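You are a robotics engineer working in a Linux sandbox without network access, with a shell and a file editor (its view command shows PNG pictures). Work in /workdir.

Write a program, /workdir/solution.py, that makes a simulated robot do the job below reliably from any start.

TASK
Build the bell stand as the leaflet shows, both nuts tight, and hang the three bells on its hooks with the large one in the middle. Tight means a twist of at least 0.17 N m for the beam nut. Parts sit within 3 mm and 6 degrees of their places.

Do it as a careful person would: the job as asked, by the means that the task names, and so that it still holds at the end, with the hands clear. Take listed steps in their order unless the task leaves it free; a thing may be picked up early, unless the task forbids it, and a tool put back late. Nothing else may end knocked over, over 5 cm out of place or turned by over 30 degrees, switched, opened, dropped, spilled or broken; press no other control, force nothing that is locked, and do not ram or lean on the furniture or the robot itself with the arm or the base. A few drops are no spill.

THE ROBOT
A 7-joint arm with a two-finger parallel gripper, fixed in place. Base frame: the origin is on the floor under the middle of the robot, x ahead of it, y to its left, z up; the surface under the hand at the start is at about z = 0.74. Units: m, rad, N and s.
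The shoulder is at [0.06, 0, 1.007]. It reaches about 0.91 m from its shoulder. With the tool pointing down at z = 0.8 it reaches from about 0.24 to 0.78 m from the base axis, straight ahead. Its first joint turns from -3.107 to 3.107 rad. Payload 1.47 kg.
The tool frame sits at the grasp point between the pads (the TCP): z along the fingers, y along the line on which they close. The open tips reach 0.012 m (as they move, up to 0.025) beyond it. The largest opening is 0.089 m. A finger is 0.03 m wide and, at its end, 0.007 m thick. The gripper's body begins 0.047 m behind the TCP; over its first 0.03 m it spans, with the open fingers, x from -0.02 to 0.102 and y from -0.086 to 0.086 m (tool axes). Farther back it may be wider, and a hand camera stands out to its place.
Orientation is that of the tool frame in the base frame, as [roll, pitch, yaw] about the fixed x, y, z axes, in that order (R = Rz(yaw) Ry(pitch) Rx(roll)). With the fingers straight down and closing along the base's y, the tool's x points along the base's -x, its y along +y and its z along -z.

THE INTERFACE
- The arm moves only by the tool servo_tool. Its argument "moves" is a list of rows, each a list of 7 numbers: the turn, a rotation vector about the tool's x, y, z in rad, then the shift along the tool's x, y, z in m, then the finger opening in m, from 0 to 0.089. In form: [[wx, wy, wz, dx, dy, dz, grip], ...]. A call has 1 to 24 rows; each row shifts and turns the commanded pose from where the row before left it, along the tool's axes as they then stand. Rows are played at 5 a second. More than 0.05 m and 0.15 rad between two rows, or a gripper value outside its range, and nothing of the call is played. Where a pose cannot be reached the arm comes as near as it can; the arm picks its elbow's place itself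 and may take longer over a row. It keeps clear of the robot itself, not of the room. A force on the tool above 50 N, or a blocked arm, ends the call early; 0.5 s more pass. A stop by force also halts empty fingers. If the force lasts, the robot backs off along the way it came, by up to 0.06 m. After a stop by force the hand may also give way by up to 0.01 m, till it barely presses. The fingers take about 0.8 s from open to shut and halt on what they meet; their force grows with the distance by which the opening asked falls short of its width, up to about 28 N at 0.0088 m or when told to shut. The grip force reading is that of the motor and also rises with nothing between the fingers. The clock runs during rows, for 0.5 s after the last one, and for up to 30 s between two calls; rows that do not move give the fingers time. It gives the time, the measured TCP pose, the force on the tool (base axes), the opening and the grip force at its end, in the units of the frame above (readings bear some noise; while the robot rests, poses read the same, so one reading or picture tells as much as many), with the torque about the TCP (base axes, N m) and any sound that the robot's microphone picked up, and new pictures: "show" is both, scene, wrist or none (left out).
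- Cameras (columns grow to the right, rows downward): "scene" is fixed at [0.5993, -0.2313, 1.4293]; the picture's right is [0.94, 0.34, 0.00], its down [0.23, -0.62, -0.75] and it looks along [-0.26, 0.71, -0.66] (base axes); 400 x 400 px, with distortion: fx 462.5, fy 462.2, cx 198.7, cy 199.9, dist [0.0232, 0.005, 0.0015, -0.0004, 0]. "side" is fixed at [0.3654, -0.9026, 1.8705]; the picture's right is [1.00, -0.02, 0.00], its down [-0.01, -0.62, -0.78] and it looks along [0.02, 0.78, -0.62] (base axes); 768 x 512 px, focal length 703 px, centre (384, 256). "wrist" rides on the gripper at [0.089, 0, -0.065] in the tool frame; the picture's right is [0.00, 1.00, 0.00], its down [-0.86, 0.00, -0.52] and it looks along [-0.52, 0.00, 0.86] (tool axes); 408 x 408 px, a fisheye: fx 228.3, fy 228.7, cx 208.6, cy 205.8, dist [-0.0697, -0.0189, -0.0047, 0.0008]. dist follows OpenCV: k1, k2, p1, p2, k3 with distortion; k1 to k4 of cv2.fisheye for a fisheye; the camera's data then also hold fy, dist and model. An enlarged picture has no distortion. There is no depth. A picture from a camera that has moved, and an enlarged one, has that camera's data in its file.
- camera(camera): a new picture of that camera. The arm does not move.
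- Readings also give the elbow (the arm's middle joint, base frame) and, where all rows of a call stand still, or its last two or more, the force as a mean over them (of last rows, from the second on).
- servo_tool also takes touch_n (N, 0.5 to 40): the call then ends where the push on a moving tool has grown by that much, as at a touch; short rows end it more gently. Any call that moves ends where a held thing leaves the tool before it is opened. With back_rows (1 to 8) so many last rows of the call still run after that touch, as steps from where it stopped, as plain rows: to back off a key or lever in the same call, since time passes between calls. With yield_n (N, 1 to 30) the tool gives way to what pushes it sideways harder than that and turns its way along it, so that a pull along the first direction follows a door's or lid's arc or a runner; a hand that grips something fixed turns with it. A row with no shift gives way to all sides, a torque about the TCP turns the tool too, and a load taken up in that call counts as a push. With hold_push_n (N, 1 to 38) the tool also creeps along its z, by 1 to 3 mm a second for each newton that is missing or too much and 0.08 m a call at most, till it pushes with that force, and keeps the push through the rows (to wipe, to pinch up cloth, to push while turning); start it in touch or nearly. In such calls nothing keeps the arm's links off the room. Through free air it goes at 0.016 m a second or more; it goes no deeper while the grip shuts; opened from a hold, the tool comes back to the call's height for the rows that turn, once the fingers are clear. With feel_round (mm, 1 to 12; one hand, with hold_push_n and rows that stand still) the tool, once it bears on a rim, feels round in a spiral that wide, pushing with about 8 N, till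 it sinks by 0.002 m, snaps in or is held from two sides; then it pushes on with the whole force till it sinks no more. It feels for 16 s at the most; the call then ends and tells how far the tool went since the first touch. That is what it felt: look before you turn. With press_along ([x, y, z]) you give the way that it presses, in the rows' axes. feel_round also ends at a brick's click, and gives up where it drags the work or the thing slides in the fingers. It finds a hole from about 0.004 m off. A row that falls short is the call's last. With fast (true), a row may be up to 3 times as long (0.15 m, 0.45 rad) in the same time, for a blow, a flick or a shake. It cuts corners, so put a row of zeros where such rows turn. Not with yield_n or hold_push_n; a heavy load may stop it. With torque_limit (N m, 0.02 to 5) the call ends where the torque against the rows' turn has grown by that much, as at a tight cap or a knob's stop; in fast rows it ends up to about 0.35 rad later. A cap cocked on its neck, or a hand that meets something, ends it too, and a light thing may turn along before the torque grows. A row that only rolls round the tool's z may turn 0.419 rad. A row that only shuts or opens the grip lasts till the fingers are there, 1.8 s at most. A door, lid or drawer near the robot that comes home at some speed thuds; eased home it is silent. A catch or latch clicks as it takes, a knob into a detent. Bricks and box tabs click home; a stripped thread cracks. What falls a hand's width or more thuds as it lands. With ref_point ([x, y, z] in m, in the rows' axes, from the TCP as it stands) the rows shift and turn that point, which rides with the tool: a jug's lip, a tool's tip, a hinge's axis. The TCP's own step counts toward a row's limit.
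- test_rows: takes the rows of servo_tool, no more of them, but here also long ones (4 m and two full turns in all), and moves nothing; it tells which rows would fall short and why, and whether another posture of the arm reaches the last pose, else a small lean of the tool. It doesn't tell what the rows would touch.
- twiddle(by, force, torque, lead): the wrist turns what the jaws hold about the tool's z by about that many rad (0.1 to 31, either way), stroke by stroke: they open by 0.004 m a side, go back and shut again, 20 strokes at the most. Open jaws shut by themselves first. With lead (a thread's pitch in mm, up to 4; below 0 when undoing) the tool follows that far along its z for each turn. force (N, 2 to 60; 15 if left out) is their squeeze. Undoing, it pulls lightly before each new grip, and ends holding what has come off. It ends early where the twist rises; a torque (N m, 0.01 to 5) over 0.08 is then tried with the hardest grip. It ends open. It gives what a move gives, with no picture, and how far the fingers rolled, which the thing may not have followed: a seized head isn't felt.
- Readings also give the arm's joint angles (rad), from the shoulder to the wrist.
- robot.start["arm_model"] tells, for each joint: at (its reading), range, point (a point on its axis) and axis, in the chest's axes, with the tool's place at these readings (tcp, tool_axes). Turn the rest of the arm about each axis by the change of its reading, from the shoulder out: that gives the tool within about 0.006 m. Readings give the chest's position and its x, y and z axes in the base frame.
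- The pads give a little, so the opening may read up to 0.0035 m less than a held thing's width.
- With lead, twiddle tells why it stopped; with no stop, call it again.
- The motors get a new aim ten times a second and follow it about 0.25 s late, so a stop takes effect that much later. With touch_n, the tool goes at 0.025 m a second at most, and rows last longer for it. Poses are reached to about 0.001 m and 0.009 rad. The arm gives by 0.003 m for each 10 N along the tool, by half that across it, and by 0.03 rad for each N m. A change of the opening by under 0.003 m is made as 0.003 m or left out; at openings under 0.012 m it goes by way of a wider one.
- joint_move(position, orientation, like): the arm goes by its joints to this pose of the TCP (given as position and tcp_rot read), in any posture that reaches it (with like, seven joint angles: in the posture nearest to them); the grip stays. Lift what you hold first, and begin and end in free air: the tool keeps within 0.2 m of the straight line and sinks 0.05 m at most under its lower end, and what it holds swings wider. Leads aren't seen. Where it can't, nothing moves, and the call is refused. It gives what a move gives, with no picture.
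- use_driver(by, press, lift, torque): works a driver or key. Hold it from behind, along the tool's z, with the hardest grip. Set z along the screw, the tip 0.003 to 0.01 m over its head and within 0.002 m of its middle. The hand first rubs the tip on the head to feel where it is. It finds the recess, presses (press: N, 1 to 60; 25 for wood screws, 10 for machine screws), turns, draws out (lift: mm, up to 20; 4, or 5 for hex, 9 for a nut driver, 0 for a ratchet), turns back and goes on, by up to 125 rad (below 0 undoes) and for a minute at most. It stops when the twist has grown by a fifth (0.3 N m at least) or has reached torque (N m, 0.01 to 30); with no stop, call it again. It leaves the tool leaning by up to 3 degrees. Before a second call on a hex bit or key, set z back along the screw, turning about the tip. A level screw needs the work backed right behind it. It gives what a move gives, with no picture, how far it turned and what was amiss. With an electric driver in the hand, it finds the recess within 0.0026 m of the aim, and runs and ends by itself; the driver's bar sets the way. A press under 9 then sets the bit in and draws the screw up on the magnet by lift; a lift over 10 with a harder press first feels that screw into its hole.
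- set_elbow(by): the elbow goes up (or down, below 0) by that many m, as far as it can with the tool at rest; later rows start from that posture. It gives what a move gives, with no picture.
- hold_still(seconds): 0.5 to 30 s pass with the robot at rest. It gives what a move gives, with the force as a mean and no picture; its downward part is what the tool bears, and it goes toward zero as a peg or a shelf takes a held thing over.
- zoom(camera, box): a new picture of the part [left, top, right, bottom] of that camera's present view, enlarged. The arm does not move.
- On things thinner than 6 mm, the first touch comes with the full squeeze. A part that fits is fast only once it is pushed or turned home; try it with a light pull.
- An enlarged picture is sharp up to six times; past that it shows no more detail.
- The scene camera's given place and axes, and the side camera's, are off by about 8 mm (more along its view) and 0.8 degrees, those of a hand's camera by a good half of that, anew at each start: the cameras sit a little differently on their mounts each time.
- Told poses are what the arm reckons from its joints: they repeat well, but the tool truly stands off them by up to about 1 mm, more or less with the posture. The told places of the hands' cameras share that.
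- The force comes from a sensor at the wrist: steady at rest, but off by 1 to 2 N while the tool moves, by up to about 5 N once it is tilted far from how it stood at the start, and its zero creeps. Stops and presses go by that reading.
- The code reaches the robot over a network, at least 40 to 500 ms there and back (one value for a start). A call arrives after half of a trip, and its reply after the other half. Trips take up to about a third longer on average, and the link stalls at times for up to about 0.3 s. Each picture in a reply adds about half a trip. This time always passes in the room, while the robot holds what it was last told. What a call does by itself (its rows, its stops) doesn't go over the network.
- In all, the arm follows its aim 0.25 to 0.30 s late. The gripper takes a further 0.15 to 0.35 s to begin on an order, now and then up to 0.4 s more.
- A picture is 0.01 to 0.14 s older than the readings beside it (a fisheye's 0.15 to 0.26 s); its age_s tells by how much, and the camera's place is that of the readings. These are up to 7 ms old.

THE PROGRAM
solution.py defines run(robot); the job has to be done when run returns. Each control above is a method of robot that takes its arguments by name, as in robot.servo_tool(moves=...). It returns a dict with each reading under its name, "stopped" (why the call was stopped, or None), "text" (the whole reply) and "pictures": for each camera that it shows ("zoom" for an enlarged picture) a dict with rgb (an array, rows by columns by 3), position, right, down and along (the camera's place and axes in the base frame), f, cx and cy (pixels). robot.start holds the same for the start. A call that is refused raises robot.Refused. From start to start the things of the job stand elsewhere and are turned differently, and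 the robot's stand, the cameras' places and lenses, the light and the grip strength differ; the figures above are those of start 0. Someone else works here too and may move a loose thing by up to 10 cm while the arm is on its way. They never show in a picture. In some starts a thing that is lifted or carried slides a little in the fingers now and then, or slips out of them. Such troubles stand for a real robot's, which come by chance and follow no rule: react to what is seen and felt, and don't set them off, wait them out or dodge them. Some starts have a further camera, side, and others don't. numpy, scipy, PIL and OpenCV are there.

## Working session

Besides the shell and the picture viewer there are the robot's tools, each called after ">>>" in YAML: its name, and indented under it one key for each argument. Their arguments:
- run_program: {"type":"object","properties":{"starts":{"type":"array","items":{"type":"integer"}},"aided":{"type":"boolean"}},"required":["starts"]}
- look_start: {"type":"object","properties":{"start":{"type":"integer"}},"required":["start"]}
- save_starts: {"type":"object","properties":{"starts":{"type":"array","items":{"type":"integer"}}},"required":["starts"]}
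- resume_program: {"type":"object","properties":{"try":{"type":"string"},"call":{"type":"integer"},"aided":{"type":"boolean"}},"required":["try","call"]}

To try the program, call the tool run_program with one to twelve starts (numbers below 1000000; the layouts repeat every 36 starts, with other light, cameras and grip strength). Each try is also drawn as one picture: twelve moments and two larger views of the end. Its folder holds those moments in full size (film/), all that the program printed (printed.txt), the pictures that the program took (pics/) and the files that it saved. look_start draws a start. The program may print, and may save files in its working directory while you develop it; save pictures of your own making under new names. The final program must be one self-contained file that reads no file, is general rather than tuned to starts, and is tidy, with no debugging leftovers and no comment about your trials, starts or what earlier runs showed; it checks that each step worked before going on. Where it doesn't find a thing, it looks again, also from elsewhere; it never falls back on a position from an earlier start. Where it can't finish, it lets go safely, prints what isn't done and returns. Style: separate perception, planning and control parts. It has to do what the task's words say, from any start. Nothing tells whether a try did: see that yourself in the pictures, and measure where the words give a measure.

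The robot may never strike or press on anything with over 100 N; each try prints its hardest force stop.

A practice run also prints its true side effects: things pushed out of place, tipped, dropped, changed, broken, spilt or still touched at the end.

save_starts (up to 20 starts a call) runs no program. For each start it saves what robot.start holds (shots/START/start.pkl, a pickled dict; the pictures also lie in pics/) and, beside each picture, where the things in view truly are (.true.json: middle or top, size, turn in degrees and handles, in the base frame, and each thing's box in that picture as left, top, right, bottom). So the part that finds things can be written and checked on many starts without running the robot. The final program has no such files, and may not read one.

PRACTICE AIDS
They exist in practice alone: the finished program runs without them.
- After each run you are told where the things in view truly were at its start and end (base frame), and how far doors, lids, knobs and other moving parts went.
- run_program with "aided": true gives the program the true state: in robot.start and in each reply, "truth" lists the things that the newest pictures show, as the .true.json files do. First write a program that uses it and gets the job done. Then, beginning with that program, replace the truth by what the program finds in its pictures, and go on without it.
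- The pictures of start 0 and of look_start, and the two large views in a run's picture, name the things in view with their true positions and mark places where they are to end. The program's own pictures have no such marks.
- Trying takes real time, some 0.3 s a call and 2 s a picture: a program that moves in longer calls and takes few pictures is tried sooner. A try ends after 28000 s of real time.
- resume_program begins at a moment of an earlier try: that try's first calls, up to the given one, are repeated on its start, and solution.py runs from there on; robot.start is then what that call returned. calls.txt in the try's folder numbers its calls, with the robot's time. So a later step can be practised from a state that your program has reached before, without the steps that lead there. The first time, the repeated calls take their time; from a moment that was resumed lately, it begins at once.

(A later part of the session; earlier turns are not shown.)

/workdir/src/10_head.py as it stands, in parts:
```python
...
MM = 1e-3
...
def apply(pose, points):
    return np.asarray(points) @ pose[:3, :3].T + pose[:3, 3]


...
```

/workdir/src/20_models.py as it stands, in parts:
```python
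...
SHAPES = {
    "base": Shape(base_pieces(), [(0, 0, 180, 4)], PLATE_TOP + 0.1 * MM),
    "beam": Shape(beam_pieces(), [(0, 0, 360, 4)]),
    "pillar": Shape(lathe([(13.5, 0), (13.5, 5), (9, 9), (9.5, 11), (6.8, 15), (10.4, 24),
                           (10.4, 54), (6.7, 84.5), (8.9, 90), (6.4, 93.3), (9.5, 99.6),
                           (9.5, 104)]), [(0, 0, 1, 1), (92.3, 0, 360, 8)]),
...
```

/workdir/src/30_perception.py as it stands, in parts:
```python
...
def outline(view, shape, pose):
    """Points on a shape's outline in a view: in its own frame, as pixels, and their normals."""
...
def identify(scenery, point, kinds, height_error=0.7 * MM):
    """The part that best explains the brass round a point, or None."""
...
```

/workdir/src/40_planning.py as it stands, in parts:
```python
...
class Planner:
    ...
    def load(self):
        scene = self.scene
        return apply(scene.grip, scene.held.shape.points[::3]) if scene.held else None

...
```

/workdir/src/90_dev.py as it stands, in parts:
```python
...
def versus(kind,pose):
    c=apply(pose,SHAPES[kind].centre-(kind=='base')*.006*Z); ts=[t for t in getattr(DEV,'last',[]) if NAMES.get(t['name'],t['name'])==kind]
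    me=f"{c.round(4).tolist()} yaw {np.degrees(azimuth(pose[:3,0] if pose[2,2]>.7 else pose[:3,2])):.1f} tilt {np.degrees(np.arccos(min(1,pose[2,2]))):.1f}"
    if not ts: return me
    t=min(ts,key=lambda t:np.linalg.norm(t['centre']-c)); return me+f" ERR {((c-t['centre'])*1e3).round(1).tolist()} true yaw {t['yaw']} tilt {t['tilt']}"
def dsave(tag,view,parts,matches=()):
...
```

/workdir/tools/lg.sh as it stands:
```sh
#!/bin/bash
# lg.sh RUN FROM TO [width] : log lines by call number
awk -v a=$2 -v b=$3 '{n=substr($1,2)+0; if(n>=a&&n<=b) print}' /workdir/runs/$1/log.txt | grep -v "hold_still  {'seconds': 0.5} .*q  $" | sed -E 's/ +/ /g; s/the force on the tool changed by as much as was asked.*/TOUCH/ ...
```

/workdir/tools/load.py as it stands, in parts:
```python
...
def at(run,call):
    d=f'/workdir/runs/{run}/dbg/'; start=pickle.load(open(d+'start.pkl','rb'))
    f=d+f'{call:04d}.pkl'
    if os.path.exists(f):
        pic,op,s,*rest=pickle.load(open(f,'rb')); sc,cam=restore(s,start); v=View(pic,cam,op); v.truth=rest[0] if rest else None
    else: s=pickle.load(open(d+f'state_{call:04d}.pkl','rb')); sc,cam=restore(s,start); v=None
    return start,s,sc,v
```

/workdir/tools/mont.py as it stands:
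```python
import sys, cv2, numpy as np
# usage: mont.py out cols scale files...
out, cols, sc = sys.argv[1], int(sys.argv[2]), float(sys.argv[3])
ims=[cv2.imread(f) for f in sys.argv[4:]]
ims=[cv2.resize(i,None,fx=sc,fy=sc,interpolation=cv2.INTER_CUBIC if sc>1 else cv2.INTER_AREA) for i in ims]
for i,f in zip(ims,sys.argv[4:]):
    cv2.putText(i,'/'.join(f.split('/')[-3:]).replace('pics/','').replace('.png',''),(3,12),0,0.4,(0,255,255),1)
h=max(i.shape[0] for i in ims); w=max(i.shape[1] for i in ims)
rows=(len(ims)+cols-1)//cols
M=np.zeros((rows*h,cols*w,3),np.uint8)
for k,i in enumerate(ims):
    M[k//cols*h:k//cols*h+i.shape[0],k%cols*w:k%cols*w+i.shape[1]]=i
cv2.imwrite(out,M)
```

```bash
cd /workdir && tools/lg.sh 019_start3 191 271 270 | sed -E 's/ERR \[/E[/; s/ true yaw/ ty/; s/ q $//'
```

```text
[191 310s] fit nut [ 0.82 231. ] [0.82,0.82,0.81,0.82,0.82] moved [-0.3 -0.2 -1.5] [-0.1 0.1 -0. ] [0.3302,0.2983,0.9002] yaw -30.9 tilt 0.1 E[0.2,-0.7,0.2] ty 63.0 tilt 0
[191 310s] STEP ['second nut']
[192 312s] joint_move [0.3302,0.2985,0.981] F [0.3,-0.1,0.7] T [0.02,0.05,0.0] w 0.0388 0.0 q [0.86,-0.23,-0.02,2.24,-0.01,1.13,-0.46] 
[194 313s] fit nut [ 0.8 220. ] [0.8,0.81,0.81,0.82,0.8] moved [-0. -0.4 -0.6] [-0. 0. -0.] [0.3302,0.2979,0.8997] yaw -30.9 tilt 0.1 E[0.2,-1.1,-0.3] ty 63.0 tilt 0
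[195 315s] joint_move [0.3301,0.2985,0.9801] F [0.3,0.0,0.8] T [0.0,0.04,0.0] w 0.0388 0.0 q [0.86,-0.23,-0.02,2.24,-0.01,1.13,-0.46] 
[196 316s] servo_tool 2 [0.3295,0.2978,0.9553] F [0.2,0.0,1.2] T [0.0,0.02,0.0] w 0.0388 0.1
[197 319s] servo_tool 10 {'touch_n': 4.0} [0.3303,0.2979,0.9094] F [0.0,-0.1,1.2] T [0.02,0.0,0.0] w 0.0388 0.0
[198 383s] twiddle {'by': 30.0,'torque': 0.08,'lead': 1.0} [0.3304,0.2986,0.9071] F [0.38,0.2,0.81] T [-0.02,0.07,0.0] w 0.038 0.0 q [0.3,-0.17,0.51,2.38,0.12,0.91,2.58] fingers rolled: 18.85 | strokes: 7
[199 445s] twiddle {'by': 15.098080881085593,'torque': 0.08,'lead': 1.0} [0.3289,0.2991,0.9048] F [0.56,0.36,0.9] T [-0.05,0.07,0.0] w 0.038 0.1 q [0.28,-0.18,0.54,2.4,0.12,0.89,1.98] fingers rolled: 15.097 | strokes: 6
[200 446s] servo_tool 3 [0.3289,0.2991,0.9048] F [0.47,0.24,1.0] T [-0.04,0.05,0.0] w 0.038 0.0 q [0.28,-0.18,0.54,2.4,0.12,0.89,1.98] 
[201 450s] servo_tool 14 {'touch_n': 12.0} [0.3289,0.2978,0.9758] F [0.4,0.2,0.8] T [-0.03,0.07,0.0] w 0.038 0.1 q [0.29,-0.28,0.51,2.27,0.15,1.11,1.94] 
[203 451s] fit nut [ 0.8 196.4] [0.8,0.82,0.82,0.83,0.83] moved [0.5 0.5 0.7] [0.1 0. 0. ] [0.3307,0.2984,0.8951] yaw -30.9 tilt 0.1 E[0.7,-0.6,0.1] ty -83.0 tilt 0
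[203 451s] raise the first nut is not tight yet
[203 451s] STEP ['second nut']
[204 453s] joint_move [0.3311,0.2979,0.9753] F [0.3,0.2,1.2] T [-0.03,0.05,0.0] w 0.038 0.1 q [0.79,-0.23,0.04,2.26,0.01,1.11,1.87] 
[206 455s] fit nut [ 0.86 208.3 ] [0.86,0.86,0.85,0.86,0.87] moved [ 0.2 0.2 -0.1] [-0. 0. 0.] [0.3309,0.2986,0.895] yaw -30.9 tilt 0.1 E[0.9,-0.4,-0.0] ty -83.0 tilt 0
[207 456s] joint_move [0.3309,0.2991,0.9753] F [0.4,0.1,1.1] T [-0.01,0.05,0.0] w 0.038 0.0 q [0.78,-0.22,0.05,2.26,0.01,1.11,1.88] 
[208 457s] servo_tool 2 [0.3305,0.2985,0.9506] F [0.3,-0.2,0.8] T [0.02,0.05,0.0] w 0.038 0.0
[209 460s] servo_tool 10 {'touch_n': 4.0} [0.3308,0.2987,0.9048] F [0.5,0.0,1.2] T [-0.01,0.07,0.0] w 0.038 0.2
[210 485s] twiddle {'by': 4.42218129444934,'torque': 0.08,'lead': 1.0} [0.3301,0.299,0.9045] F [0.05,0.34,0.94] T [-0.05,0.01,0.0] w 0.038 0.1 q fingers rolled: 2.234 | strokes: 3 | stopped: the twist at the wrist rose to the torque asked for
[211 528s] twiddle {'by': 7.0,'torque': 0.35} [0.3299,0.2987,0.9041] F [0.54,0.18,0.76] T [-0.04,0.08,0.0] w 0.038 0.0 q fingers rolled: 5.934 | strokes: 5 | stopped: it turns too hard,or the strokes slip,at about 0.27 N m
[212 541s] twiddle {'by': 0.8,'torque': 0.18} [0.3302,0.2988,0.9041] F [0.73,0.38,0.78] T [-0.06,0.1,0.0] w 0.038 0.2 q fingers rolled: 0.0 | strokes: 2 | stopped: the twist at the wrist rose to the torque asked for
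[213 542s] servo_tool 3 [0.3302,0.2988,0.9041] F [0.68,0.39,0.79] T [-0.06,0.11,-0.01] w 0.038 0.0
[214 546s] servo_tool 14 {'touch_n': 12.0} [0.3296,0.2979,0.9742] F [0.4,0.2,0.8] T [-0.04,0.07,-0.01] w 0.038 0.1
[216 547s] fit nut [ 0.82 196.1 ] [0.82,0.83,0.82,0.83,0.82] moved [-0.2 -0.1 1.2] [ 0. 0. -0.] [0.3306,0.2985,0.8949] yaw -30.9 tilt 0.1 E[0.6,0.5,0.9] ty 118.0 tilt 0
[216 547s] STEP ['second nut']
[216 547s] PLAN nut [-0.004 0.547 0.752] lean -30 -> [0.146 0.572 0.74 ] lean 62 cost 4.4 0.3s
[217 550s] joint_move [0.0399,0.5388,0.8307] F [0.0,0.1,1.0] T [-0.04,-0.06,0.01] w 0.038 0.1 q [1.4,0.41,0.04,1.96,0.69,0.87,1.13] 
[219 551s] scan gone [] missing [] 0.1s
[220 551s] fit nut [ 0.92 396. ] moved [0. 0.9 0.3] [ 0.1 0.3 -0.4] [-0.0039,0.5476,0.7522] yaw -10.6 tilt 92.2 E[0.1,-0.4,0.2] ty -10.0 tilt 93
[221 554s] servo_tool 2 [0.0293,0.5411,0.8093] F [0.2,0.0,1.1] T [-0.03,-0.04,0.01] w 0.038 0.0
[222 556s] servo_tool 10 {'touch_n': 4.0} [0.0067,0.5457,0.7704] F [0.2,0.2,1.5] T [-0.06,-0.09,0.02] w 0.038 0.1
[223 558s] servo_tool 3 [0.0068,0.5456,0.7704] F [0.11,0.2,1.6] T [-0.05,-0.12,0.02] w 0.0249 24.8
[223 558s] STEP held ['second nut']
[224 560s] servo_tool 8 {'touch_n': 12.0} [0.0069,0.5453,0.8052] F [0.2,-0.1,0.5] T [-0.01,-0.07,-0.01] w 0.0249 25.3
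[226 562s] fit nut held [ 0.94 304. ] [0.86,0.86,0.86,0.9,0.69,0.94] moved [-4.1 -0.2 0.8] [ 0.2 -12.1 -0.2] [-0.0073,0.5481,0.7844] yaw -10.5 tilt 104.4 E[-2.3,0.1,-2.6] ty -4.0 tilt 93
[226 562s] ONWARD [0.164 0.599 0.742] cost 5.4 0.2s
[227 565s] joint_move [0.0715,0.5318,0.9799] F [1.7,1.2,-0.1] T [-0.14,0.26,-0.14] w 0.0249 25.2 q [1.75,0.41,0.02,1.5,-0.48,1.54,2.33] 
[228 567s] joint_move [0.1473,0.6017,0.8076] F [2.7,1.5,-0.8] T [-0.12,0.23,-0.28] w 0.0249 24.8 q [1.77,1.01,-0.01,1.23,-0.96,1.54,2.32] 
[230 568s] scan gone [] missing [] 0.1s
[231 568s] fit nut held [ 0.93 304. ] moved [0. 0.1 0. ] [-0. 0.1 -0.3] [0.1679,0.5977,0.7935] yaw -10.4 tilt 11.7 E[1.9,-0.3,-2.5] ty 169.0 tilt 0
[232 570s] servo_tool 1 [0.1471,0.6017,0.7885] F [2.7,1.9,-1.0] T [-0.15,0.19,-0.32] w 0.0249 24.8
[233 572s] servo_tool 4 {'touch_n': 3.0} [0.1472,0.602,0.772] F [2.7,1.9,-0.2] T [-0.1,0.29,-0.31] w 0.0249 24.7
[234 574s] servo_tool 3 [0.1472,0.6018,0.7718] F [2.73,1.82,0.35] T [-0.11,0.27,-0.3] w 0.0391 0.1
[235 578s] servo_tool 15 {'touch_n': 12.0} [0.0851,0.6135,0.8056] F [2.6,1.8,0.0] T [-0.12,0.2,-0.31] w 0.0391 0.0
[237 579s] fit nut [ 0.94 398. ] moved [ 0.7 -0.4 0.2] [ 0. -0. 0.] [0.1651,0.5988,0.7573] yaw -10.2 tilt 0.0 E[0.1,-0.2,0.3] ty 171.0 tilt 0
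[237 579s] STEP ['second nut']
[237 579s] PLAN nut [0.165 0.599 0.757] lean 0 -> second nut lean 0 cost 1.9 0.1s
[238 581s] joint_move [0.0859,0.6136,0.8657] F [3.0,2.0,0.3] T [-0.14,0.26,-0.34] w 0.0391 0.0 q [1.87,1.02,-0.0,1.04,-0.91,1.7,2.24] 
[239 583s] joint_move [0.1651,0.5989,0.8376] F [0.4,0.2,0.7] T [-0.03,0.05,0.0] w 0.0391 0.1 q [1.39,0.6,0.01,1.6,-0.0,0.95,1.92] 
[241 584s] scan gone [] missing [] 0.1s
[242 584s] fit nut [ 0.9 411. ] moved [ 0.5 -0.2 -0.4] [-0. 0. 0.] [0.1656,0.5986,0.7569] yaw -10.2 tilt 0.0 E[0.6,-0.4,-0.1] ty 171.0 tilt 0
[243 586s] servo_tool 2 [0.165,0.5986,0.813] F [0.4,0.3,1.1] T [-0.06,0.06,0.01] w 0.0391 0.0
[244 589s] servo_tool 10 {'touch_n': 4.0} [0.1658,0.5985,0.7674] F [0.0,0.2,1.4] T [-0.03,0.0,0.0] w 0.0391 0.1
[245 591s] servo_tool 3 [0.1658,0.5986,0.7677] F [0.09,0.21,1.38] T [-0.03,0.0,0.0] w 0.0249 24.8
[245 591s] STEP held ['second nut']
[246 593s] servo_tool 8 {'touch_n': 12.0} [0.1661,0.5991,0.7993] F [0.6,0.4,1.4] T [-0.08,0.06,-0.01] w 0.0 18.9 q stopped in row 7: the held thing left the tool; the commanded pose is now the measured one
[246 593s] raise the hand was held back
[248 596s] servo_tool 3 [0.1661,0.5991,0.7993] F [0.54,0.1,0.74] T [-0.03,0.09,0.0] w 0.0388 0.0
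[249 597s] servo_tool 1 {'touch_n': 12.0} [0.1661,0.5992,0.8028] F [0.3,0.2,0.9] T [-0.03,0.04,0.0] w 0.0388 0.0
[249 597s] STEP ['second nut']
[250 599s] joint_move [0.2234,0.5661,0.9438] F [-0.2,0.4,1.3] T [-0.06,-0.07,-0.02] w 0.0388 0.0 q [1.2,0.39,0.02,1.62,0.22,1.11,1.64] 
[251 601s] servo_tool 3 [0.2242,0.5656,0.9437] F [0.31,0.08,1.19] T [-0.04,0.03,0.01] w 0.0887 0.1
[254 602s] identify [0.194 0.361 0.76 ] None
[255 602s] identify [0.174 0.596 0.76 ] ('nut','[0.1681,0.5991,0.757] yaw 0.0 tilt 0.0 E[0.1,0.1,-0.0] ty 171.0 tilt 0',array([ 0.92,388. ]))
[255 602s] scan gone [] missing [] 0.4s
[255 602s] PLAN nut [0.168 0.599 0.757] lean 0 -> second nut lean 0 cost 1.7 0.1s
[256 606s] servo_tool 3 [0.2242,0.5656,0.9437] F [0.35,0.16,1.25] T [-0.05,0.02,0.01] w 0.0388 0.0
[257 608s] joint_move [0.1692,0.5991,0.8379] F [0.1,0.1,1.2] T [-0.01,0.02,0.0] w 0.0388 0.1 q [1.38,0.6,0.02,1.59,-0.02,0.96,1.4] 
[260 610s] identify [0.168 0.389 0.76 ] None
[260 610s] scan gone [] missing [] 0.8s
[261 610s] fit nut [ 0.9 414. ] moved [0.1 0. 0.2] [-0. 0. -0.] [0.1682,0.5991,0.7572] yaw -0.0 tilt 0.0 E[0.2,0.1,0.2] ty 171.0 tilt 0
[262 614s] servo_tool 2 [0.1682,0.5994,0.8141] F [0.3,0.5,1.2] T [-0.07,0.04,0.0] w 0.0388 0.0
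[263 617s] servo_tool 10 {'touch_n': 4.0} [0.1683,0.5993,0.7673] F [0.5,0.4,1.1] T [-0.06,0.07,0.0] w 0.0388 0.1
[264 619s] servo_tool 3 [0.1681,0.5993,0.768] F [0.41,0.21,1.02] T [-0.05,0.07,0.0] w 0.0249 24.9
[264 619s] STEP held ['second nut']
[265 621s] servo_tool 8 {'touch_n': 12.0} [0.168,0.5992,0.8032] F [0.3,0.4,0.1] T [-0.06,0.05,-0.01] w 0.0249 24.9
[267 622s] fit nut held [ 0.98 220. ] moved [-1. -0.3 1. ] [ 0.1 -0.2 -0.1] [0.1678,0.5989,0.7915] yaw 0.1 tilt 0.0 E[-0.2,-0.1,0.5] ty 171.0 tilt 0
[268 625s] joint_move [0.1665,0.5101,0.8848] F [1.2,-0.6,3.6] T [0.09,0.13,-0.04] w 0.0 20.2 q [1.33,0.25,0.04,1.97,-0.02,0.9,0.65] stopped: the held thing left the tool; the commanded pose is now the measured one
[268 625s] raise the arm stopped: the held thing left the tool; the commanded pose is now the measured one
[270 628s] servo_tool 3 [0.1671,0.5119,0.8832] F [0.35,0.06,0.64] T [-0.03,0.06,0.0] w 0.0388 0.1
[271 632s] servo_tool 14 {'touch_n': 12.0} [0.1661,0.5133,0.9525] F [0.6,0.3,0.8] T [-0.05,0.09,0.0] w 0.0388 0.1
[271 632s] STEP ['second nut']
```

```bash
cd /workdir && tools/lg.sh 019_start3 272 396 250 | sed -E 's/ERR \[/E[/; s/ true yaw/ ty/; s/ q $//' | grep -v "joint_move" | cut -c1-330; grep "38[0-9] \|37[0-9] " runs/019_start3/log.txt | grep -o "stopped.*\|felt.*" | head
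```

```text
[273 636s] servo_tool 3 [0.1702,0.5141,0.955] F [0.49,0.33,1.04] T [-0.06,0.09,0.0] w 0.0883 0.0
[276 637s] identify [0.193 0.484 0.76 ] None
[276 637s] scan gone [] missing ['nut'] 0.3s
[281 645s] identify [0.187 0.479 0.76 ] None
[281 645s] scan gone [] missing ['nut'] 0.3s
[285 649s] identify [0.19 0.483 0.76 ] None
[285 649s] scan gone [] missing ['nut'] 0.3s
[288 654s] scan gone [] missing ['nut'] 0.1s
[292 659s] identify [0.199 0.478 0.76 ] None
[292 659s] scan gone [] missing ['nut'] 0.2s
[296 663s] identify [0.194 0.48 0.76 ] ('nut','[0.1934,0.4772,0.7518] yaw -54.1 tilt 92.0 E[0.4,-1.8,0.8] ty -152.0 tilt 123',array([ 0.78,223. ]))
[296 663s] scan gone [] missing [] 0.3s
[296 663s] PLAN nut [0.193 0.477 0.752] lean 0 -> [0.178 0.484 0.753] lean 0 cost 5.1 0.7s
[297 668s] servo_tool 3 [0.3296,0.3848,1.0813] F [1.05,0.11,1.13] T [-0.09,0.2,0.06] w 0.0388 0.1
[300 671s] scan gone [] missing [] 0.1s
[301 671s] fit nut BAD [ 0.45 282. ] [0.45,0.46,0.45] moved [ 2.1 -0.1 0.7] [-0. -0. -3.2] [0.1948,0.4766,0.7524] yaw -57.3 tilt 92.0 E[1.8,-2.4,1.4] ty -152.0 tilt 123
[303 671s] identify [0.188 0.486 0.76 ] None
[303 671s] scan gone [] missing ['nut'] 0.3s
[305 677s] servo_tool 3 [0.1913,0.4813,0.9548] F [0.16,0.0,1.42] T [-0.01,0.02,0.0] w 0.0887 0.0
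[308 678s] identify [0.189 0.484 0.76 ] None
[308 678s] scan gone [] missing ['nut'] 0.3s
[313 686s] identify [0.195 0.476 0.76 ] None
[313 686s] scan gone [] missing ['nut'] 0.3s
[318 695s] identify [0.191 0.481 0.76 ] None
[318 695s] scan gone [] missing ['nut'] 0.3s
[322 703s] scan gone [] missing ['nut'] 0.1s
[326 706s] identify [0.199 0.478 0.76 ] None
[326 706s] scan gone [] missing ['nut'] 0.2s
[330 711s] identify [0.194 0.48 0.76 ] ('nut','[0.1936,0.4773,0.7516] yaw -54.1 tilt 92.0 E[0.6,-1.7,0.6] ty -152.0 tilt 123',array([ 0.77,224. ]))
[330 711s] scan gone [] missing [] 0.3s
[330 711s] PLAN nut [0.194 0.477 0.752] lean 0 -> [0.178 0.484 0.753] lean 0 cost 5.1 0.8s
[331 716s] servo_tool 3 [0.3292,0.3851,1.082] F [1.18,0.37,0.69] T [-0.08,0.18,0.05] w 0.0384 0.0
[334 720s] scan gone [] missing [] 0.1s
[335 720s] fit nut BAD [ 0.48 279. ] [0.48,0.48,0.47] moved [1.8 0.2 0.8] [ 0. 0. -3.3] [0.1946,0.4769,0.7525] yaw -57.4 tilt 92.0 E[1.6,-2.1,1.5] ty -152.0 tilt 123
[337 720s] identify [0.188 0.486 0.76 ] ('nut','[0.1912,0.4814,0.757] yaw -0.0 tilt 0.0 E[-1.8,2.4,6.0] ty -152.0 tilt 123',array([ 0.75,407. ]))
[337 720s] scan gone [] missing [] 0.3s
[337 720s] PLAN nut [0.191 0.481 0.757] lean 0 -> second nut lean 0 cost 1.5 0.1s
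[340 724s] scan gone [] missing [] 0.1s
[341 724s] fit nut [ 0.7 411. ] [0.7,0.7,0.7] moved [-0.2 0.2 0.3] [-0. 0. -0.] [0.191,0.4815,0.7573] yaw -0.0 tilt 0.0 E[-2.0,2.5,6.3] ty -152.0 tilt 123
[342 727s] servo_tool 2 [0.1912,0.4816,0.8132] F [1.0,0.6,0.9] T [-0.07,0.13,0.01] w 0.0384 0.0
[343 730s] servo_tool 10 {'touch_n': 4.0} [0.191,0.4812,0.7681] F [0.5,0.2,1.3] T [-0.03,0.08,0.0] w 0.0384 0.1
[344 732s] servo_tool 3 [0.191,0.4811,0.7681] F [0.54,0.18,1.25] T [-0.03,0.09,0.01] w 0.0264 24.7
[344 732s] STEP held ['second nut']
[345 734s] servo_tool 8 {'touch_n': 12.0} [0.1908,0.4816,0.8034] F [0.5,0.3,0.4] T [-0.04,0.07,0.0] w 0.0264 24.9
[347 735s] fit nut held [ 0.69 352. ] [0.65,0.69,0.7,0.7,0.5,0.7,0.41,0.73] moved [-4.9 -0.6 2.1] [ 0.7 -15.4 0.5] [0.1908,0.4809,0.7902] yaw 0.0 tilt 15.5 E[-2.2,1.9,5.2] ty -152.0 tilt 123
[351 741s] scan gone [] missing [] 0.1s
[352 741s] fit base [ 0.97 151.6 ] moved [-0.3 0.3 -0.1] [ 0.1 0.1 -0.1] [0.239,0.3248,0.8131] yaw 164.0 tilt 0.0 E[-0.0,-0.2,0.1] ty 164.0 tilt 0
[353 741s] fit nut held [ 0.92 101.1 ] moved [ 0.3 -0.1 0.1] [0.3 1.1 0.3] [0.1481,0.3501,0.9151] yaw 58.9 tilt 1.1 E[-1.9,-0.9,5.1] ty -93.0 tilt 137
[354 744s] servo_tool 3 [0.1505,0.3501,0.9201] F [0.2,-0.1,0.6] T [-0.02,-0.02,0.0] w 0.0264 25.4
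[355 746s] short 11.8
[356 747s] servo_tool 4 {'touch_n': 5.0} [0.1503,0.3501,0.9145] F [0.6,-0.2,1.5] T [-0.03,-0.03,0.0] w 0.0264 24.6 q stopped in row 3: TOUCH
[357 748s] short 6.5
[358 752s] servo_tool 13 [0.1507,0.3499,0.9148] F [0.5,0.2,0.3] T [-0.04,0.04,0.01] w 0.0264 24.9
[359 754s] servo_tool 7 {'touch_n': 3.0} [0.15,0.3503,0.9177] F [0.4,-0.1,0.6] T [-0.02,0.03,0.0] w 0.0264 24.9
[360 758s] servo_tool 13 [0.1509,0.3502,0.9178] F [0.3,0.1,0.5] T [-0.03,-0.01,0.0] w 0.0264 25.0
[361 759s] servo_tool 2 {'touch_n': 4.0} [0.1508,0.3505,0.9144] F [0.8,-0.1,1.4] T [-0.05,0.03,0.01] w 0.0264 25.5 q stopped in row 2: TOUCH
[362 776s] servo_tool 3 {'hold_push_n': 8.0,'feel_round': 5.0,'press_along': [-0.2483727478127789,-0.0170405005379992,0.9685146356588241]} [0.1601,0.3504,0.9091] F [0.85,0.73,8.19] T [-0.02,-0.01,-0.01] w 0.0249 25.0 q the tool went since the first t
[363 778s] short 1.0
[364 779s] servo_tool 1 {'touch_n': 5.0} [0.1614,0.3505,0.908] F [0.4,-0.1,1.4] T [-0.07,-0.05,0.0] w 0.0249 24.9 q stopped in row 1: TOUCH
[365 780s] short 0.1
[366 784s] servo_tool 13 [0.1611,0.3502,0.9083] F [0.1,0.3,0.4] T [-0.06,-0.02,0.0] w 0.0249 25.3
[367 786s] servo_tool 7 {'touch_n': 3.0} [0.1611,0.3503,0.9109] F [0.3,0.2,0.5] T [-0.06,0.0,0.0] w 0.0249 24.7
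[368 789s] servo_tool 13 [0.1612,0.3505,0.9108] F [-0.1,0.3,0.4] T [-0.03,-0.06,-0.01] w 0.0249 25.0
[369 790s] servo_tool 2 {'touch_n': 4.0} [0.1618,0.3511,0.9079] F [1.2,1.0,2.5] T [0.01,-0.01,-0.01] w 0.0249 25.1
[370 801s] servo_tool 3 {'hold_push_n': 8.0,'feel_round': 5.0,'press_along': [-0.24740395925452288,-0.03157383617872525,0.9683978386046433]} [0.1664,0.345,0.9039] F [1.83,-0.04,7.67] T [-0.04,0.04,0.0] w 0.0249 24.6 q the tool went since the first to
[371 802s] short -4.2
[372 803s] servo_tool 1 {'touch_n': 5.0} [0.1666,0.3449,0.9038] F [1.3,-0.1,1.5] T [-0.05,0.0,0.01] w 0.0249 24.8
[373 804s] short -4.2
[374 808s] servo_tool 13 [0.1677,0.3467,0.9074] F [0.9,1.5,5.9] T [-0.02,0.05,0.04] w 0.0249 24.6
[375 810s] servo_tool 7 {'touch_n': 3.0} [0.1666,0.3458,0.9073] F [0.7,0.1,1.6] T [0.0,0.05,0.0] w 0.0249 24.8 q stopped in row 7: TOUCH
[376 812s] servo_tool 3 [0.1652,0.3449,0.9071] F [-1.97,0.8,1.53] T [-0.07,0.04,-0.01] w 0.0388 0.1
[377 816s] servo_tool 15 {'touch_n': 12.0} [0.1824,0.3381,0.9759] F [-0.2,0.1,1.2] T [-0.03,-0.06,-0.01] w 0.0388 0.0
[379 817s] fit nut BAD [ 0.01 251. ] [0.01,0.01,0.01,0.01,0.01] moved [ 0.2 -0.5 1.5] [-0. -0. -0.] [0.1479,0.3505,0.903] yaw 59.0 tilt 0.0 E[-12.1,9.5,14.0] ty 176.0 tilt 123
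[381 822s] servo_tool 3 [0.1473,0.3738,1.039] F [0.55,0.75,0.74] T [-0.08,0.09,-0.04] w 0.0883 0.0
[383 823s] fit nut BAD [ 0.13 237.7 ] [0.13,0.13,0.12,0.02,0.12] moved [ 0.5 0.5 -1.8] [0. 0. 0.] [0.1481,0.3515,0.8997] yaw 59.0 tilt 0.0 E[-11.9,10.5,10.7] ty 176.0 tilt 123
[387 830s] fit nut BAD [ 0.11 236. ] [0.11,0.1,0.09,0.07,0.11] moved [0.2 0.1 1.6] [-0. 0. 0.] [0.1479,0.3511,0.9032] yaw 59.0 tilt 0.0 E[-12.1,10.1,14.2] ty 176.0 tilt 123
[392 841s] fit nut BAD [ 0.14 296.4 ] [0.14,0.13,0.15,0.13,0.14] moved [ 1. 1. -1.3] [ 0. -0. -0.] [0.1486,0.352,0.9002] yaw 59.0 tilt 0.0 E[-11.4,11.0,11.2] ty 176.0 tilt 123
[395 844s] fit nut BAD [ 0.07 254.8 ] [0.07,0.07,0.07,0.06,0.07] moved [-0.3 0.3 0.5] [ 0. -0. 0.] [0.1474,0.3513,0.902] yaw 59.0 tilt 0.0 E[-12.6,10.3,13.0] ty 176.0 tilt 123
[395 844s] raise the second nut is not in its place
[395 844s] STEP ['second nut']
stopped in row 3: it sank and bears again, or is held from two sides; the commanded pose is now the measured one
stopped in row 7: the force on the tool changed by as much as was asked; the commanded pose now lies on the row's line, as far along as the tool got
```

```bash
cd /workdir
grep -n -B7 "raise" runs/019_start4/log.txt | sed -E 's/ +/ /g; s/, /,/g' | grep -v "servo_tool 2 \|scan gone" | cut -c1-200 | head -40;  grep -A3 -B6 "raise" runs/019_start5/log.txt | sed -E 's/ +/ /g; s/, /,/g' | cut -c1-220
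```

```text
295-[291 924s] joint_move [0.5036,-0.0294,0.8797] F [0.3,0.0,0.2] T [0.04,0.08,0.0] w 0.0381 0.1 q [0.09,0.01,-0.09,2.31,-0.24,0.79,1.49] 
296-[292 926s] servo_tool 3 [0.5036,-0.0293,0.8802] F [0.44,0.29,0.23] T [-0.02,0.09,-0.01] w 0.0408 0.1 q 
298-[295 927s] fit large bell [ 0.85 354. ] [0.85,0.87,0.87] moved [-0.7 -0.6 0.2] [ 0. -0. -2.3] [0.5069,-0.0462,0.7747] yaw 11.9 tilt 0.1 ERR [-0.1,-0.2,-0.3] true yaw -18.0 tilt 0
300-[297 933s] servo_tool 10 {'touch_n': 4.0} [0.5059,-0.0415,0.8121] F [0.4,0.3,0.2] T [-0.03,0.09,0.0] w 0.0408 0.0 q 
301-[298 935s] servo_tool 3 [0.5057,-0.0415,0.8124] F [0.16,0.28,0.85] T [-0.08,0.09,-0.02] w 0.0035 25.8 q 
302:[298 935s] raise the fingers missed the large bell
--
363-[354 1028s] joint_move [0.5046,0.0461,0.9429] F [1.1,-0.1,0.4] T [0.02,0.19,0.02] w 0.0397 0.0 q [0.15,-0.08,-0.07,2.21,0.06,0.96,-0.87] 
364-[355 1031s] joint_move [0.5098,-0.063,0.88] F [1.5,0.4,0.1] T [-0.07,0.26,0.05] w 0.0397 0.2 q [-0.19,0.11,-0.02,2.17,0.2,0.95,-2.11] 
366-[358 1032s] fit large bell [ 0.85 340. ] [0.85,0.85,0.85] moved [ 0.5 -2.3 0.1] [-0.1 -0. 2.1] [0.5074,-0.0485,0.7748] yaw 14.0 tilt 0.0 ERR [0.4,0.5,-0.2] true yaw -78.0 tilt 0
368-[360 1038s] servo_tool 10 {'touch_n': 4.0} [0.5085,-0.0529,0.8122] F [1.5,0.2,0.2] T [-0.04,0.25,0.06] w 0.0397 0.0 q 
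369-[361 1040s] servo_tool 3 [0.5085,-0.053,0.8122] F [1.57,0.37,0.21] T [-0.08,0.27,0.07] w 0.0035 26.3 q 
370:[361 1040s] raise the fingers missed the large bell
--
374-[364 1048s] PLAN large bell [ 0.507 -0.049 0.775] lean 10 -> large bell lean 10 cost 3.5 0.2s
375-[365 1049s] joint_move [0.5115,-0.0643,0.8811] F [1.4,0.3,0.1] T [-0.04,0.24,0.05] w 0.04 0.1 q [-0.2,0.12,-0.01,2.15,0.2,0.96,-2.14] 
377-[368 1050s] fit large bell [ 0.88 342. ] moved [ 0. -0.4 0.1] [ 0. -0. -1.6] [0.5074,-0.0489,0.775] yaw 12.4 tilt 0.0 ERR [-0.6,0.1,-0.0] true yaw -76.0 tilt 0
379-[370 1056s] servo_tool 10 {'touch_n': 4.0} [0.508,-0.0533,0.812] F [1.2,0.3,0.4] T [-0.04,0.22,0.05] w 0.04 0.2 q 
380-[371 1058s] servo_tool 3 [0.508,-0.0534,0.8121] F [1.26,0.26,0.26] T [-0.02,0.21,0.04] w 0.0035 25.3 q 
381:[371 1058s] raise the fingers missed the large bell
[149 295s] servo_tool 3 [0.0072,0.6125,0.8303] F [0.22,0.08,-0.19] T [0.01,0.04,0.02] w 0.0387 0.0 q 
[151 297s] scan gone [] missing [] 0.1s
[152 297s] fit nut [ 1. 206.] moved [-0.8 -1.9 0.6] [ 0.5 -0.2 2.9] [0.0266,0.6513,0.752] yaw -111.8 tilt 92.5 ERR [0.6,-0.7,0.0] true yaw -112.0 tilt 93
[153 300s] servo_tool 2 [0.0142,0.6197,0.8096] F [-0.2,-0.2,0.0] T [0.03,0.01,0.0] w 0.0387 0.1 q 
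[154 303s] servo_tool 10 {'touch_n': 4.0} [0.0224,0.641,0.7705] F [0.1,0.0,-0.1] T [0.02,0.03,0.02] w 0.0387 0.1 q 
[155 305s] servo_tool 3 [0.0225,0.6408,0.7702] F [0.11,-0.03,-0.28] T [0.04,0.01,0.02] w 0.0 22.8 q 
[155 305s] raise the fingers missed the nut
[157 309s] servo_tool 3 [0.0225,0.6408,0.7702] F [0.08,-0.02,-0.27] T [0.02,0.03,0.02] w 0.0387 0.0 q 
[158 312s] servo_tool 14 {'touch_n': 12.0} [0.0091,0.6081,0.8308] F [0.1,0.0,-0.5] T [0.04,0.03,0.01] w 0.0387 0.1 q 
[158 312s] STEP ['first nut','second nut']
--
[352 877s] joint_move [0.2609,0.4465,0.9214] F [-0.4,-0.4,-1.3] T [0.07,-0.06,-0.02] w 0.0248 28.0 q [1.07,0.11,0.08,2.04,-0.01,0.99,-1.46] 
[353 880s] joint_move [0.2718,0.5223,0.9285] F [-0.4,-0.6,-0.9] T [0.1,-0.06,-0.02] w 0.0248 28.2 q [1.2,0.34,-0.02,1.71,0.01,1.09,0.29] 
[354 884s] joint_move [0.2732,0.5893,0.9241] F [-0.1,-0.5,-0.9] T [0.07,0.0,-0.02] w 0.0248 27.5 q [1.24,0.58,-0.02,1.37,0.01,1.2,2.07] 
[355 885s] hold_still {'seconds': 0.5} [0.2732,0.5893,0.9242] F [-0.15,-0.44,-0.9] T [0.07,-0.01,-0.02] w 0.0248 27.9 q 
[356 885s] scan gone [] missing [] 0.1s
[357 885s] fit base BAD [0. 0.] [0.0,0.0,0.0] moved [ 0. 0. -0.2] [ 0.1 -0. 0. ] [0.3452,0.5274,0.8123] yaw 139.5 tilt 0.0 ERR [0.2,-0.6,-0.7] true yaw -40.0 tilt 0
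[357 885s] raise the stand is not where it was
[357 885s] STEP held ['second nut']
[358 885s] fit nut held [ 0.99 179. ] moved [-0. 0. -0.1] [-0.1 -0.6 -0.2] [0.273,0.5886,0.9146] yaw 124.9 tilt 0.4 ERR [0.0,-0.4,0.6] true yaw -56.0 tilt 0
[358 885s] ONWARD second nut cost 2.0 0.1s
```

```bash
cd /workdir && tools/lg.sh 019_start5 155 175 200 | grep -v joint_move; ls runs/019_start4/dbg | grep -E "^0(29|35|36).*jpg"; grep "large bell" runs/019_start4/log.txt | cut -c1-200 | head -12; python3 tools/mont.py tmp/a.png 3 1 runs/019_start4/dbg/0295_fit*.jpg runs/019_start4/dbg/0358_fit*.jpg runs/019_start4/dbg/0368_fit*.jpg runs/019_start5/dbg/0357_fit*.jpg runs/019_start5/dbg/0152_fit*.jpg runs/019_start3/dbg/0337_id*.jpg
```

```text
[155 305s] servo_tool 3 [0.0225,0.6408,0.7702] F [0.11,-0.03,-0.28] T [0.04,0.01,0.02] w 0.0 22.8 q 
[155 305s] raise the fingers missed the nut
[157 309s] servo_tool 3 [0.0225,0.6408,0.7702] F [0.08,-0.02,-0.27] T [0.02,0.03,0.02] w 0.0387 0.0 q 
[158 312s] servo_tool 14 {'touch_n': 12.0} [0.0091,0.6081,0.8308] F [0.1,0.0,-0.5] T [0.04,0.03,0.01] w 0.0387 0.1 q 
[158 312s] STEP ['first nut','second nut']
[158 312s] PLAN nut [0.027 0.651 0.752] lean 30 -> [0.129 0.623 0.741] lean -51 cost 6.7 0.5s
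[161 316s] scan gone [('nut',array([0.027,0.651,0.752]))] missing ['nut'] 0.1s
[165 325s] servo_tool 3 [0.5276,-0.0408,1.0821] F [-0.24,-0.04,-0.2] T [0.02,-0.03,0.01] w 0.0885 0.0 q 
[167 326s] scan gone [] missing ['nut'] 0.1s
[171 331s] identify [0.064 0.582 0.759] ('nut','[0.0504,0.5946,0.7516] yaw 133.2 tilt 92.0 ERR [-9.6,8.6,0.6] true yaw 117.0 tilt 123',array([ 0.83,94. ]))
[171 331s] scan gone [] missing [] 0.3s
[171 331s] PLAN nut [0.05 0.595 0.752] lean -15 -> [0.197 0.694 0.741] lean 65 cost 6.5 0.3s
[172 335s] servo_tool 3 [0.4858,0.1991,1.0817] F [0.0,-0.05,-0.2] T [0.01,-0.02,0.0] w 0.0385 0.1 q 
0294_scan.jpg
0295_fitlargebell.jpg
0352_fitsmallbell.jpg
0357_scan.jpg
0358_fitlargebell.jpg
0367_scan.jpg
0368_fitlargebell.jpg
[41 65s] identify [ 0.511 -0.045  0.759] ('large bell', '[0.5076, -0.0456, 0.7745] yaw 14.2 tilt 0.0 ERR [0.6, 0.4, -0.5] true yaw -18.0 tilt 0', array([  1., 378.]))
[274 685s] STEP  ['large bell', 'first small bell', 'second small bell']
[289 919s] STEP  ['large bell', 'first small bell', 'second small bell']
[289 919s] PLAN large bell [ 0.508 -0.046  0.774]  lean 10 -> large bell lean 10 cost 2.2 0.6s
[295 927s] fit large bell   [  0.85 354.  ] [0.85, 0.87, 0.87] moved [-0.7 -0.6  0.2] [ 0.  -0.  -2.3] [0.5069, -0.0462, 0.7747] yaw 11.9 tilt 0.1 ERR [-0.1, -0.2, -0.3] true yaw -18.0 tilt 0
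[298 935s] raise the fingers missed the large bell
[301 942s] STEP  ['large bell', 'first small bell', 'second small bell']
[309 957s] STEP held ['large bell', 'first small bell', 'second small bell']
[326 983s] STEP  ['large bell', 'second small bell']
[334 996s] STEP held ['large bell', 'second small bell']
[352 1024s] STEP  ['large bell']
[352 1024s] PLAN large bell [ 0.507 -0.046  0.775]  lean 10 -> large bell lean 10 cost 2.8 0.2s
```

View /workdir/tmp/a.png

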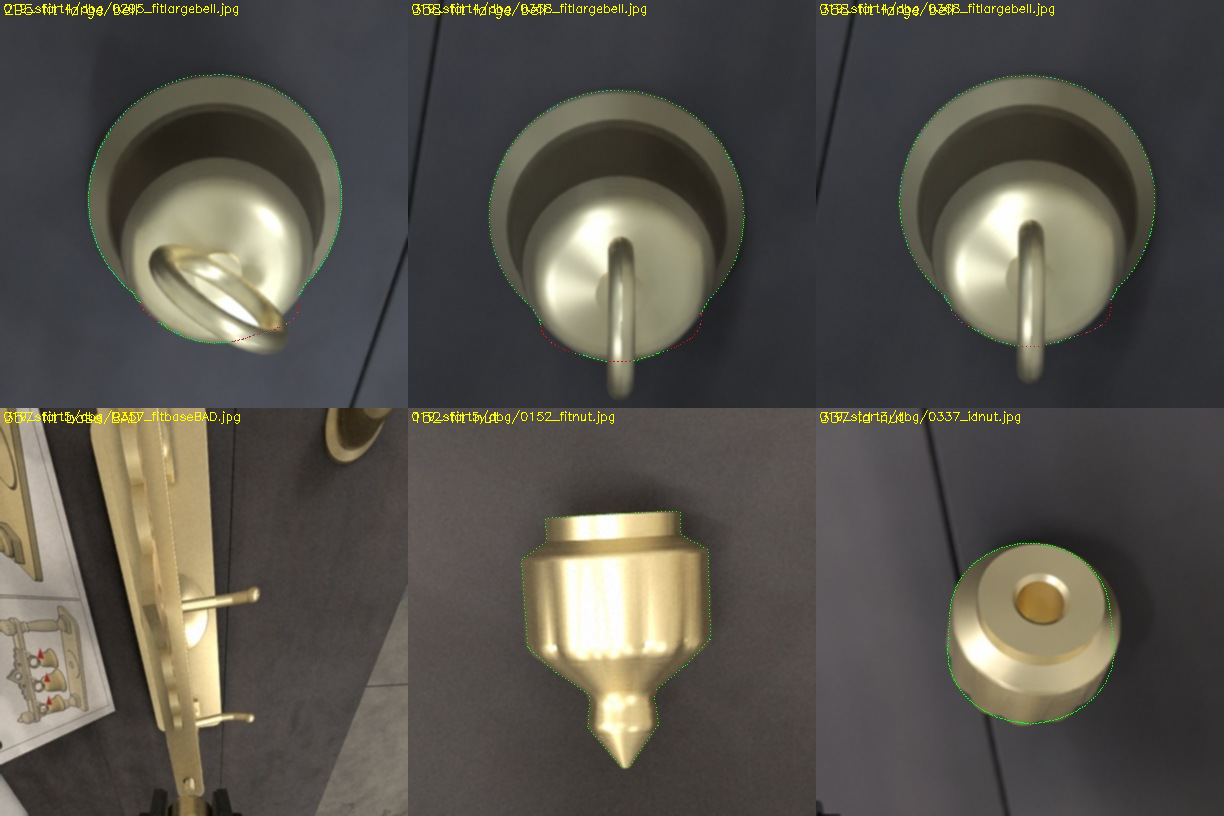

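```bash
cd /workdir
export OPENBLAS_NUM_THREADS=1; python3 - <<'E'
exec(open('/workdir/tools/load.py').read())
start,s,sc,v=at('019_start3',337)
for t in v.truth:
    if 'nut' in t['name'] or 'table' in t['name']: print(t)
print({t['name'] for t in v.truth})
# stable rests from hull and centre of mass
for k,sh in SHAPES.items():
    if k=='base': continue
    vol=[];cen=[]
    for p in sh.pieces:
        h=ConvexHull(p); c=p.mean(0); tri=p[h.simplices]-c; v_=np.abs(np.linalg.det(tri))/6
        vol.append(v_.sum()); cen.append(c+(v_@tri.sum(1))/4/v_.sum())
    com=np.array(vol)@np.array(cen)/sum(vol)
    V=sh.vertices/MM; rng=np.random.default_rng(0); ends=[]
    d=Rotation.random(300,random_state=1).apply(Z)
    H=V[ConvexHull(V).vertices]-com
    for it in range(1500):
        st=0.05*0.997**it; c=d[:,None]+st*rng.normal(size=(len(d),6,3)); c/=np.linalg.norm(c,axis=2,keepdims=True); c[:,0]=d
        hgt=-(c@H.T).min(2); d=c[np.arange(len(d)),hgt.argmin(1)]
    tip=np.degrees(np.arccos(d[:,2])).round(); roll=np.degrees(np.arctan2(d[:,1],-d[:,0])).round()
    from collections import Counter
    key=[(a,) if sh.turned or a<1 else (a,5*round(b/5)) if k=='beam' else (a,15*round(abs(abs(b)-90)/15)) for a,b in zip(tip.tolist(),roll.tolist())]
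    print(k,com.round(1),round(sum(vol)*8.5e-3),'g',Counter(key).most_common(9))
E
```

```text
{'name': 'beam nut', 'centre': [0.193, 0.479, 0.751], 'size': [0.025, 0.025, 0.033], 'yaw': -152.0, 'tilt': 123, 'foot_top_z': [0.731, 0.77]}
{'name': 'beam nut', 'centre': [0.33, 0.298, 0.894], 'size': [0.025, 0.025, 0.033], 'yaw': 118.0, 'tilt': 0, 'foot_top_z': [0.878, 0.911]}
{'beam nut', 'bell stand base', 'large bell', 'small bell', 'hook beam', 'bell stand leaflet', 'brass pillar'}
beam [-0.  -0.5  6.2] 627 g [((90.0, -90), 110), ((0.0,), 106), ((138.0, 90), 78), ((163.0, -180), 3), ((163.0, 0), 2), ((77.0, -90), 1)]
pillar [-0.   0.  45.8] 249 g [((92.0,), 296), ((0.0,), 3), ((180.0,), 1)]
nut [-0.  0. 12.] 79 g [((91.0,), 127), ((123.0,), 98), ((57.0,), 45), ((0.0,), 30)]
small bell [-0.  0. 15.] 211 g [((106.0, 15), 194), ((0.0,), 56), ((106.0, 0), 34), ((99.0, 90), 16)]
large bell [-0.  -0.  18.8] 461 g [((106.0, 45), 119), ((0.0,), 59), ((106.0, 30), 41), ((106.0, 15), 35), ((106.0, 0), 29), ((103.0, 90), 16), ((103.0, 75), 1)]
```

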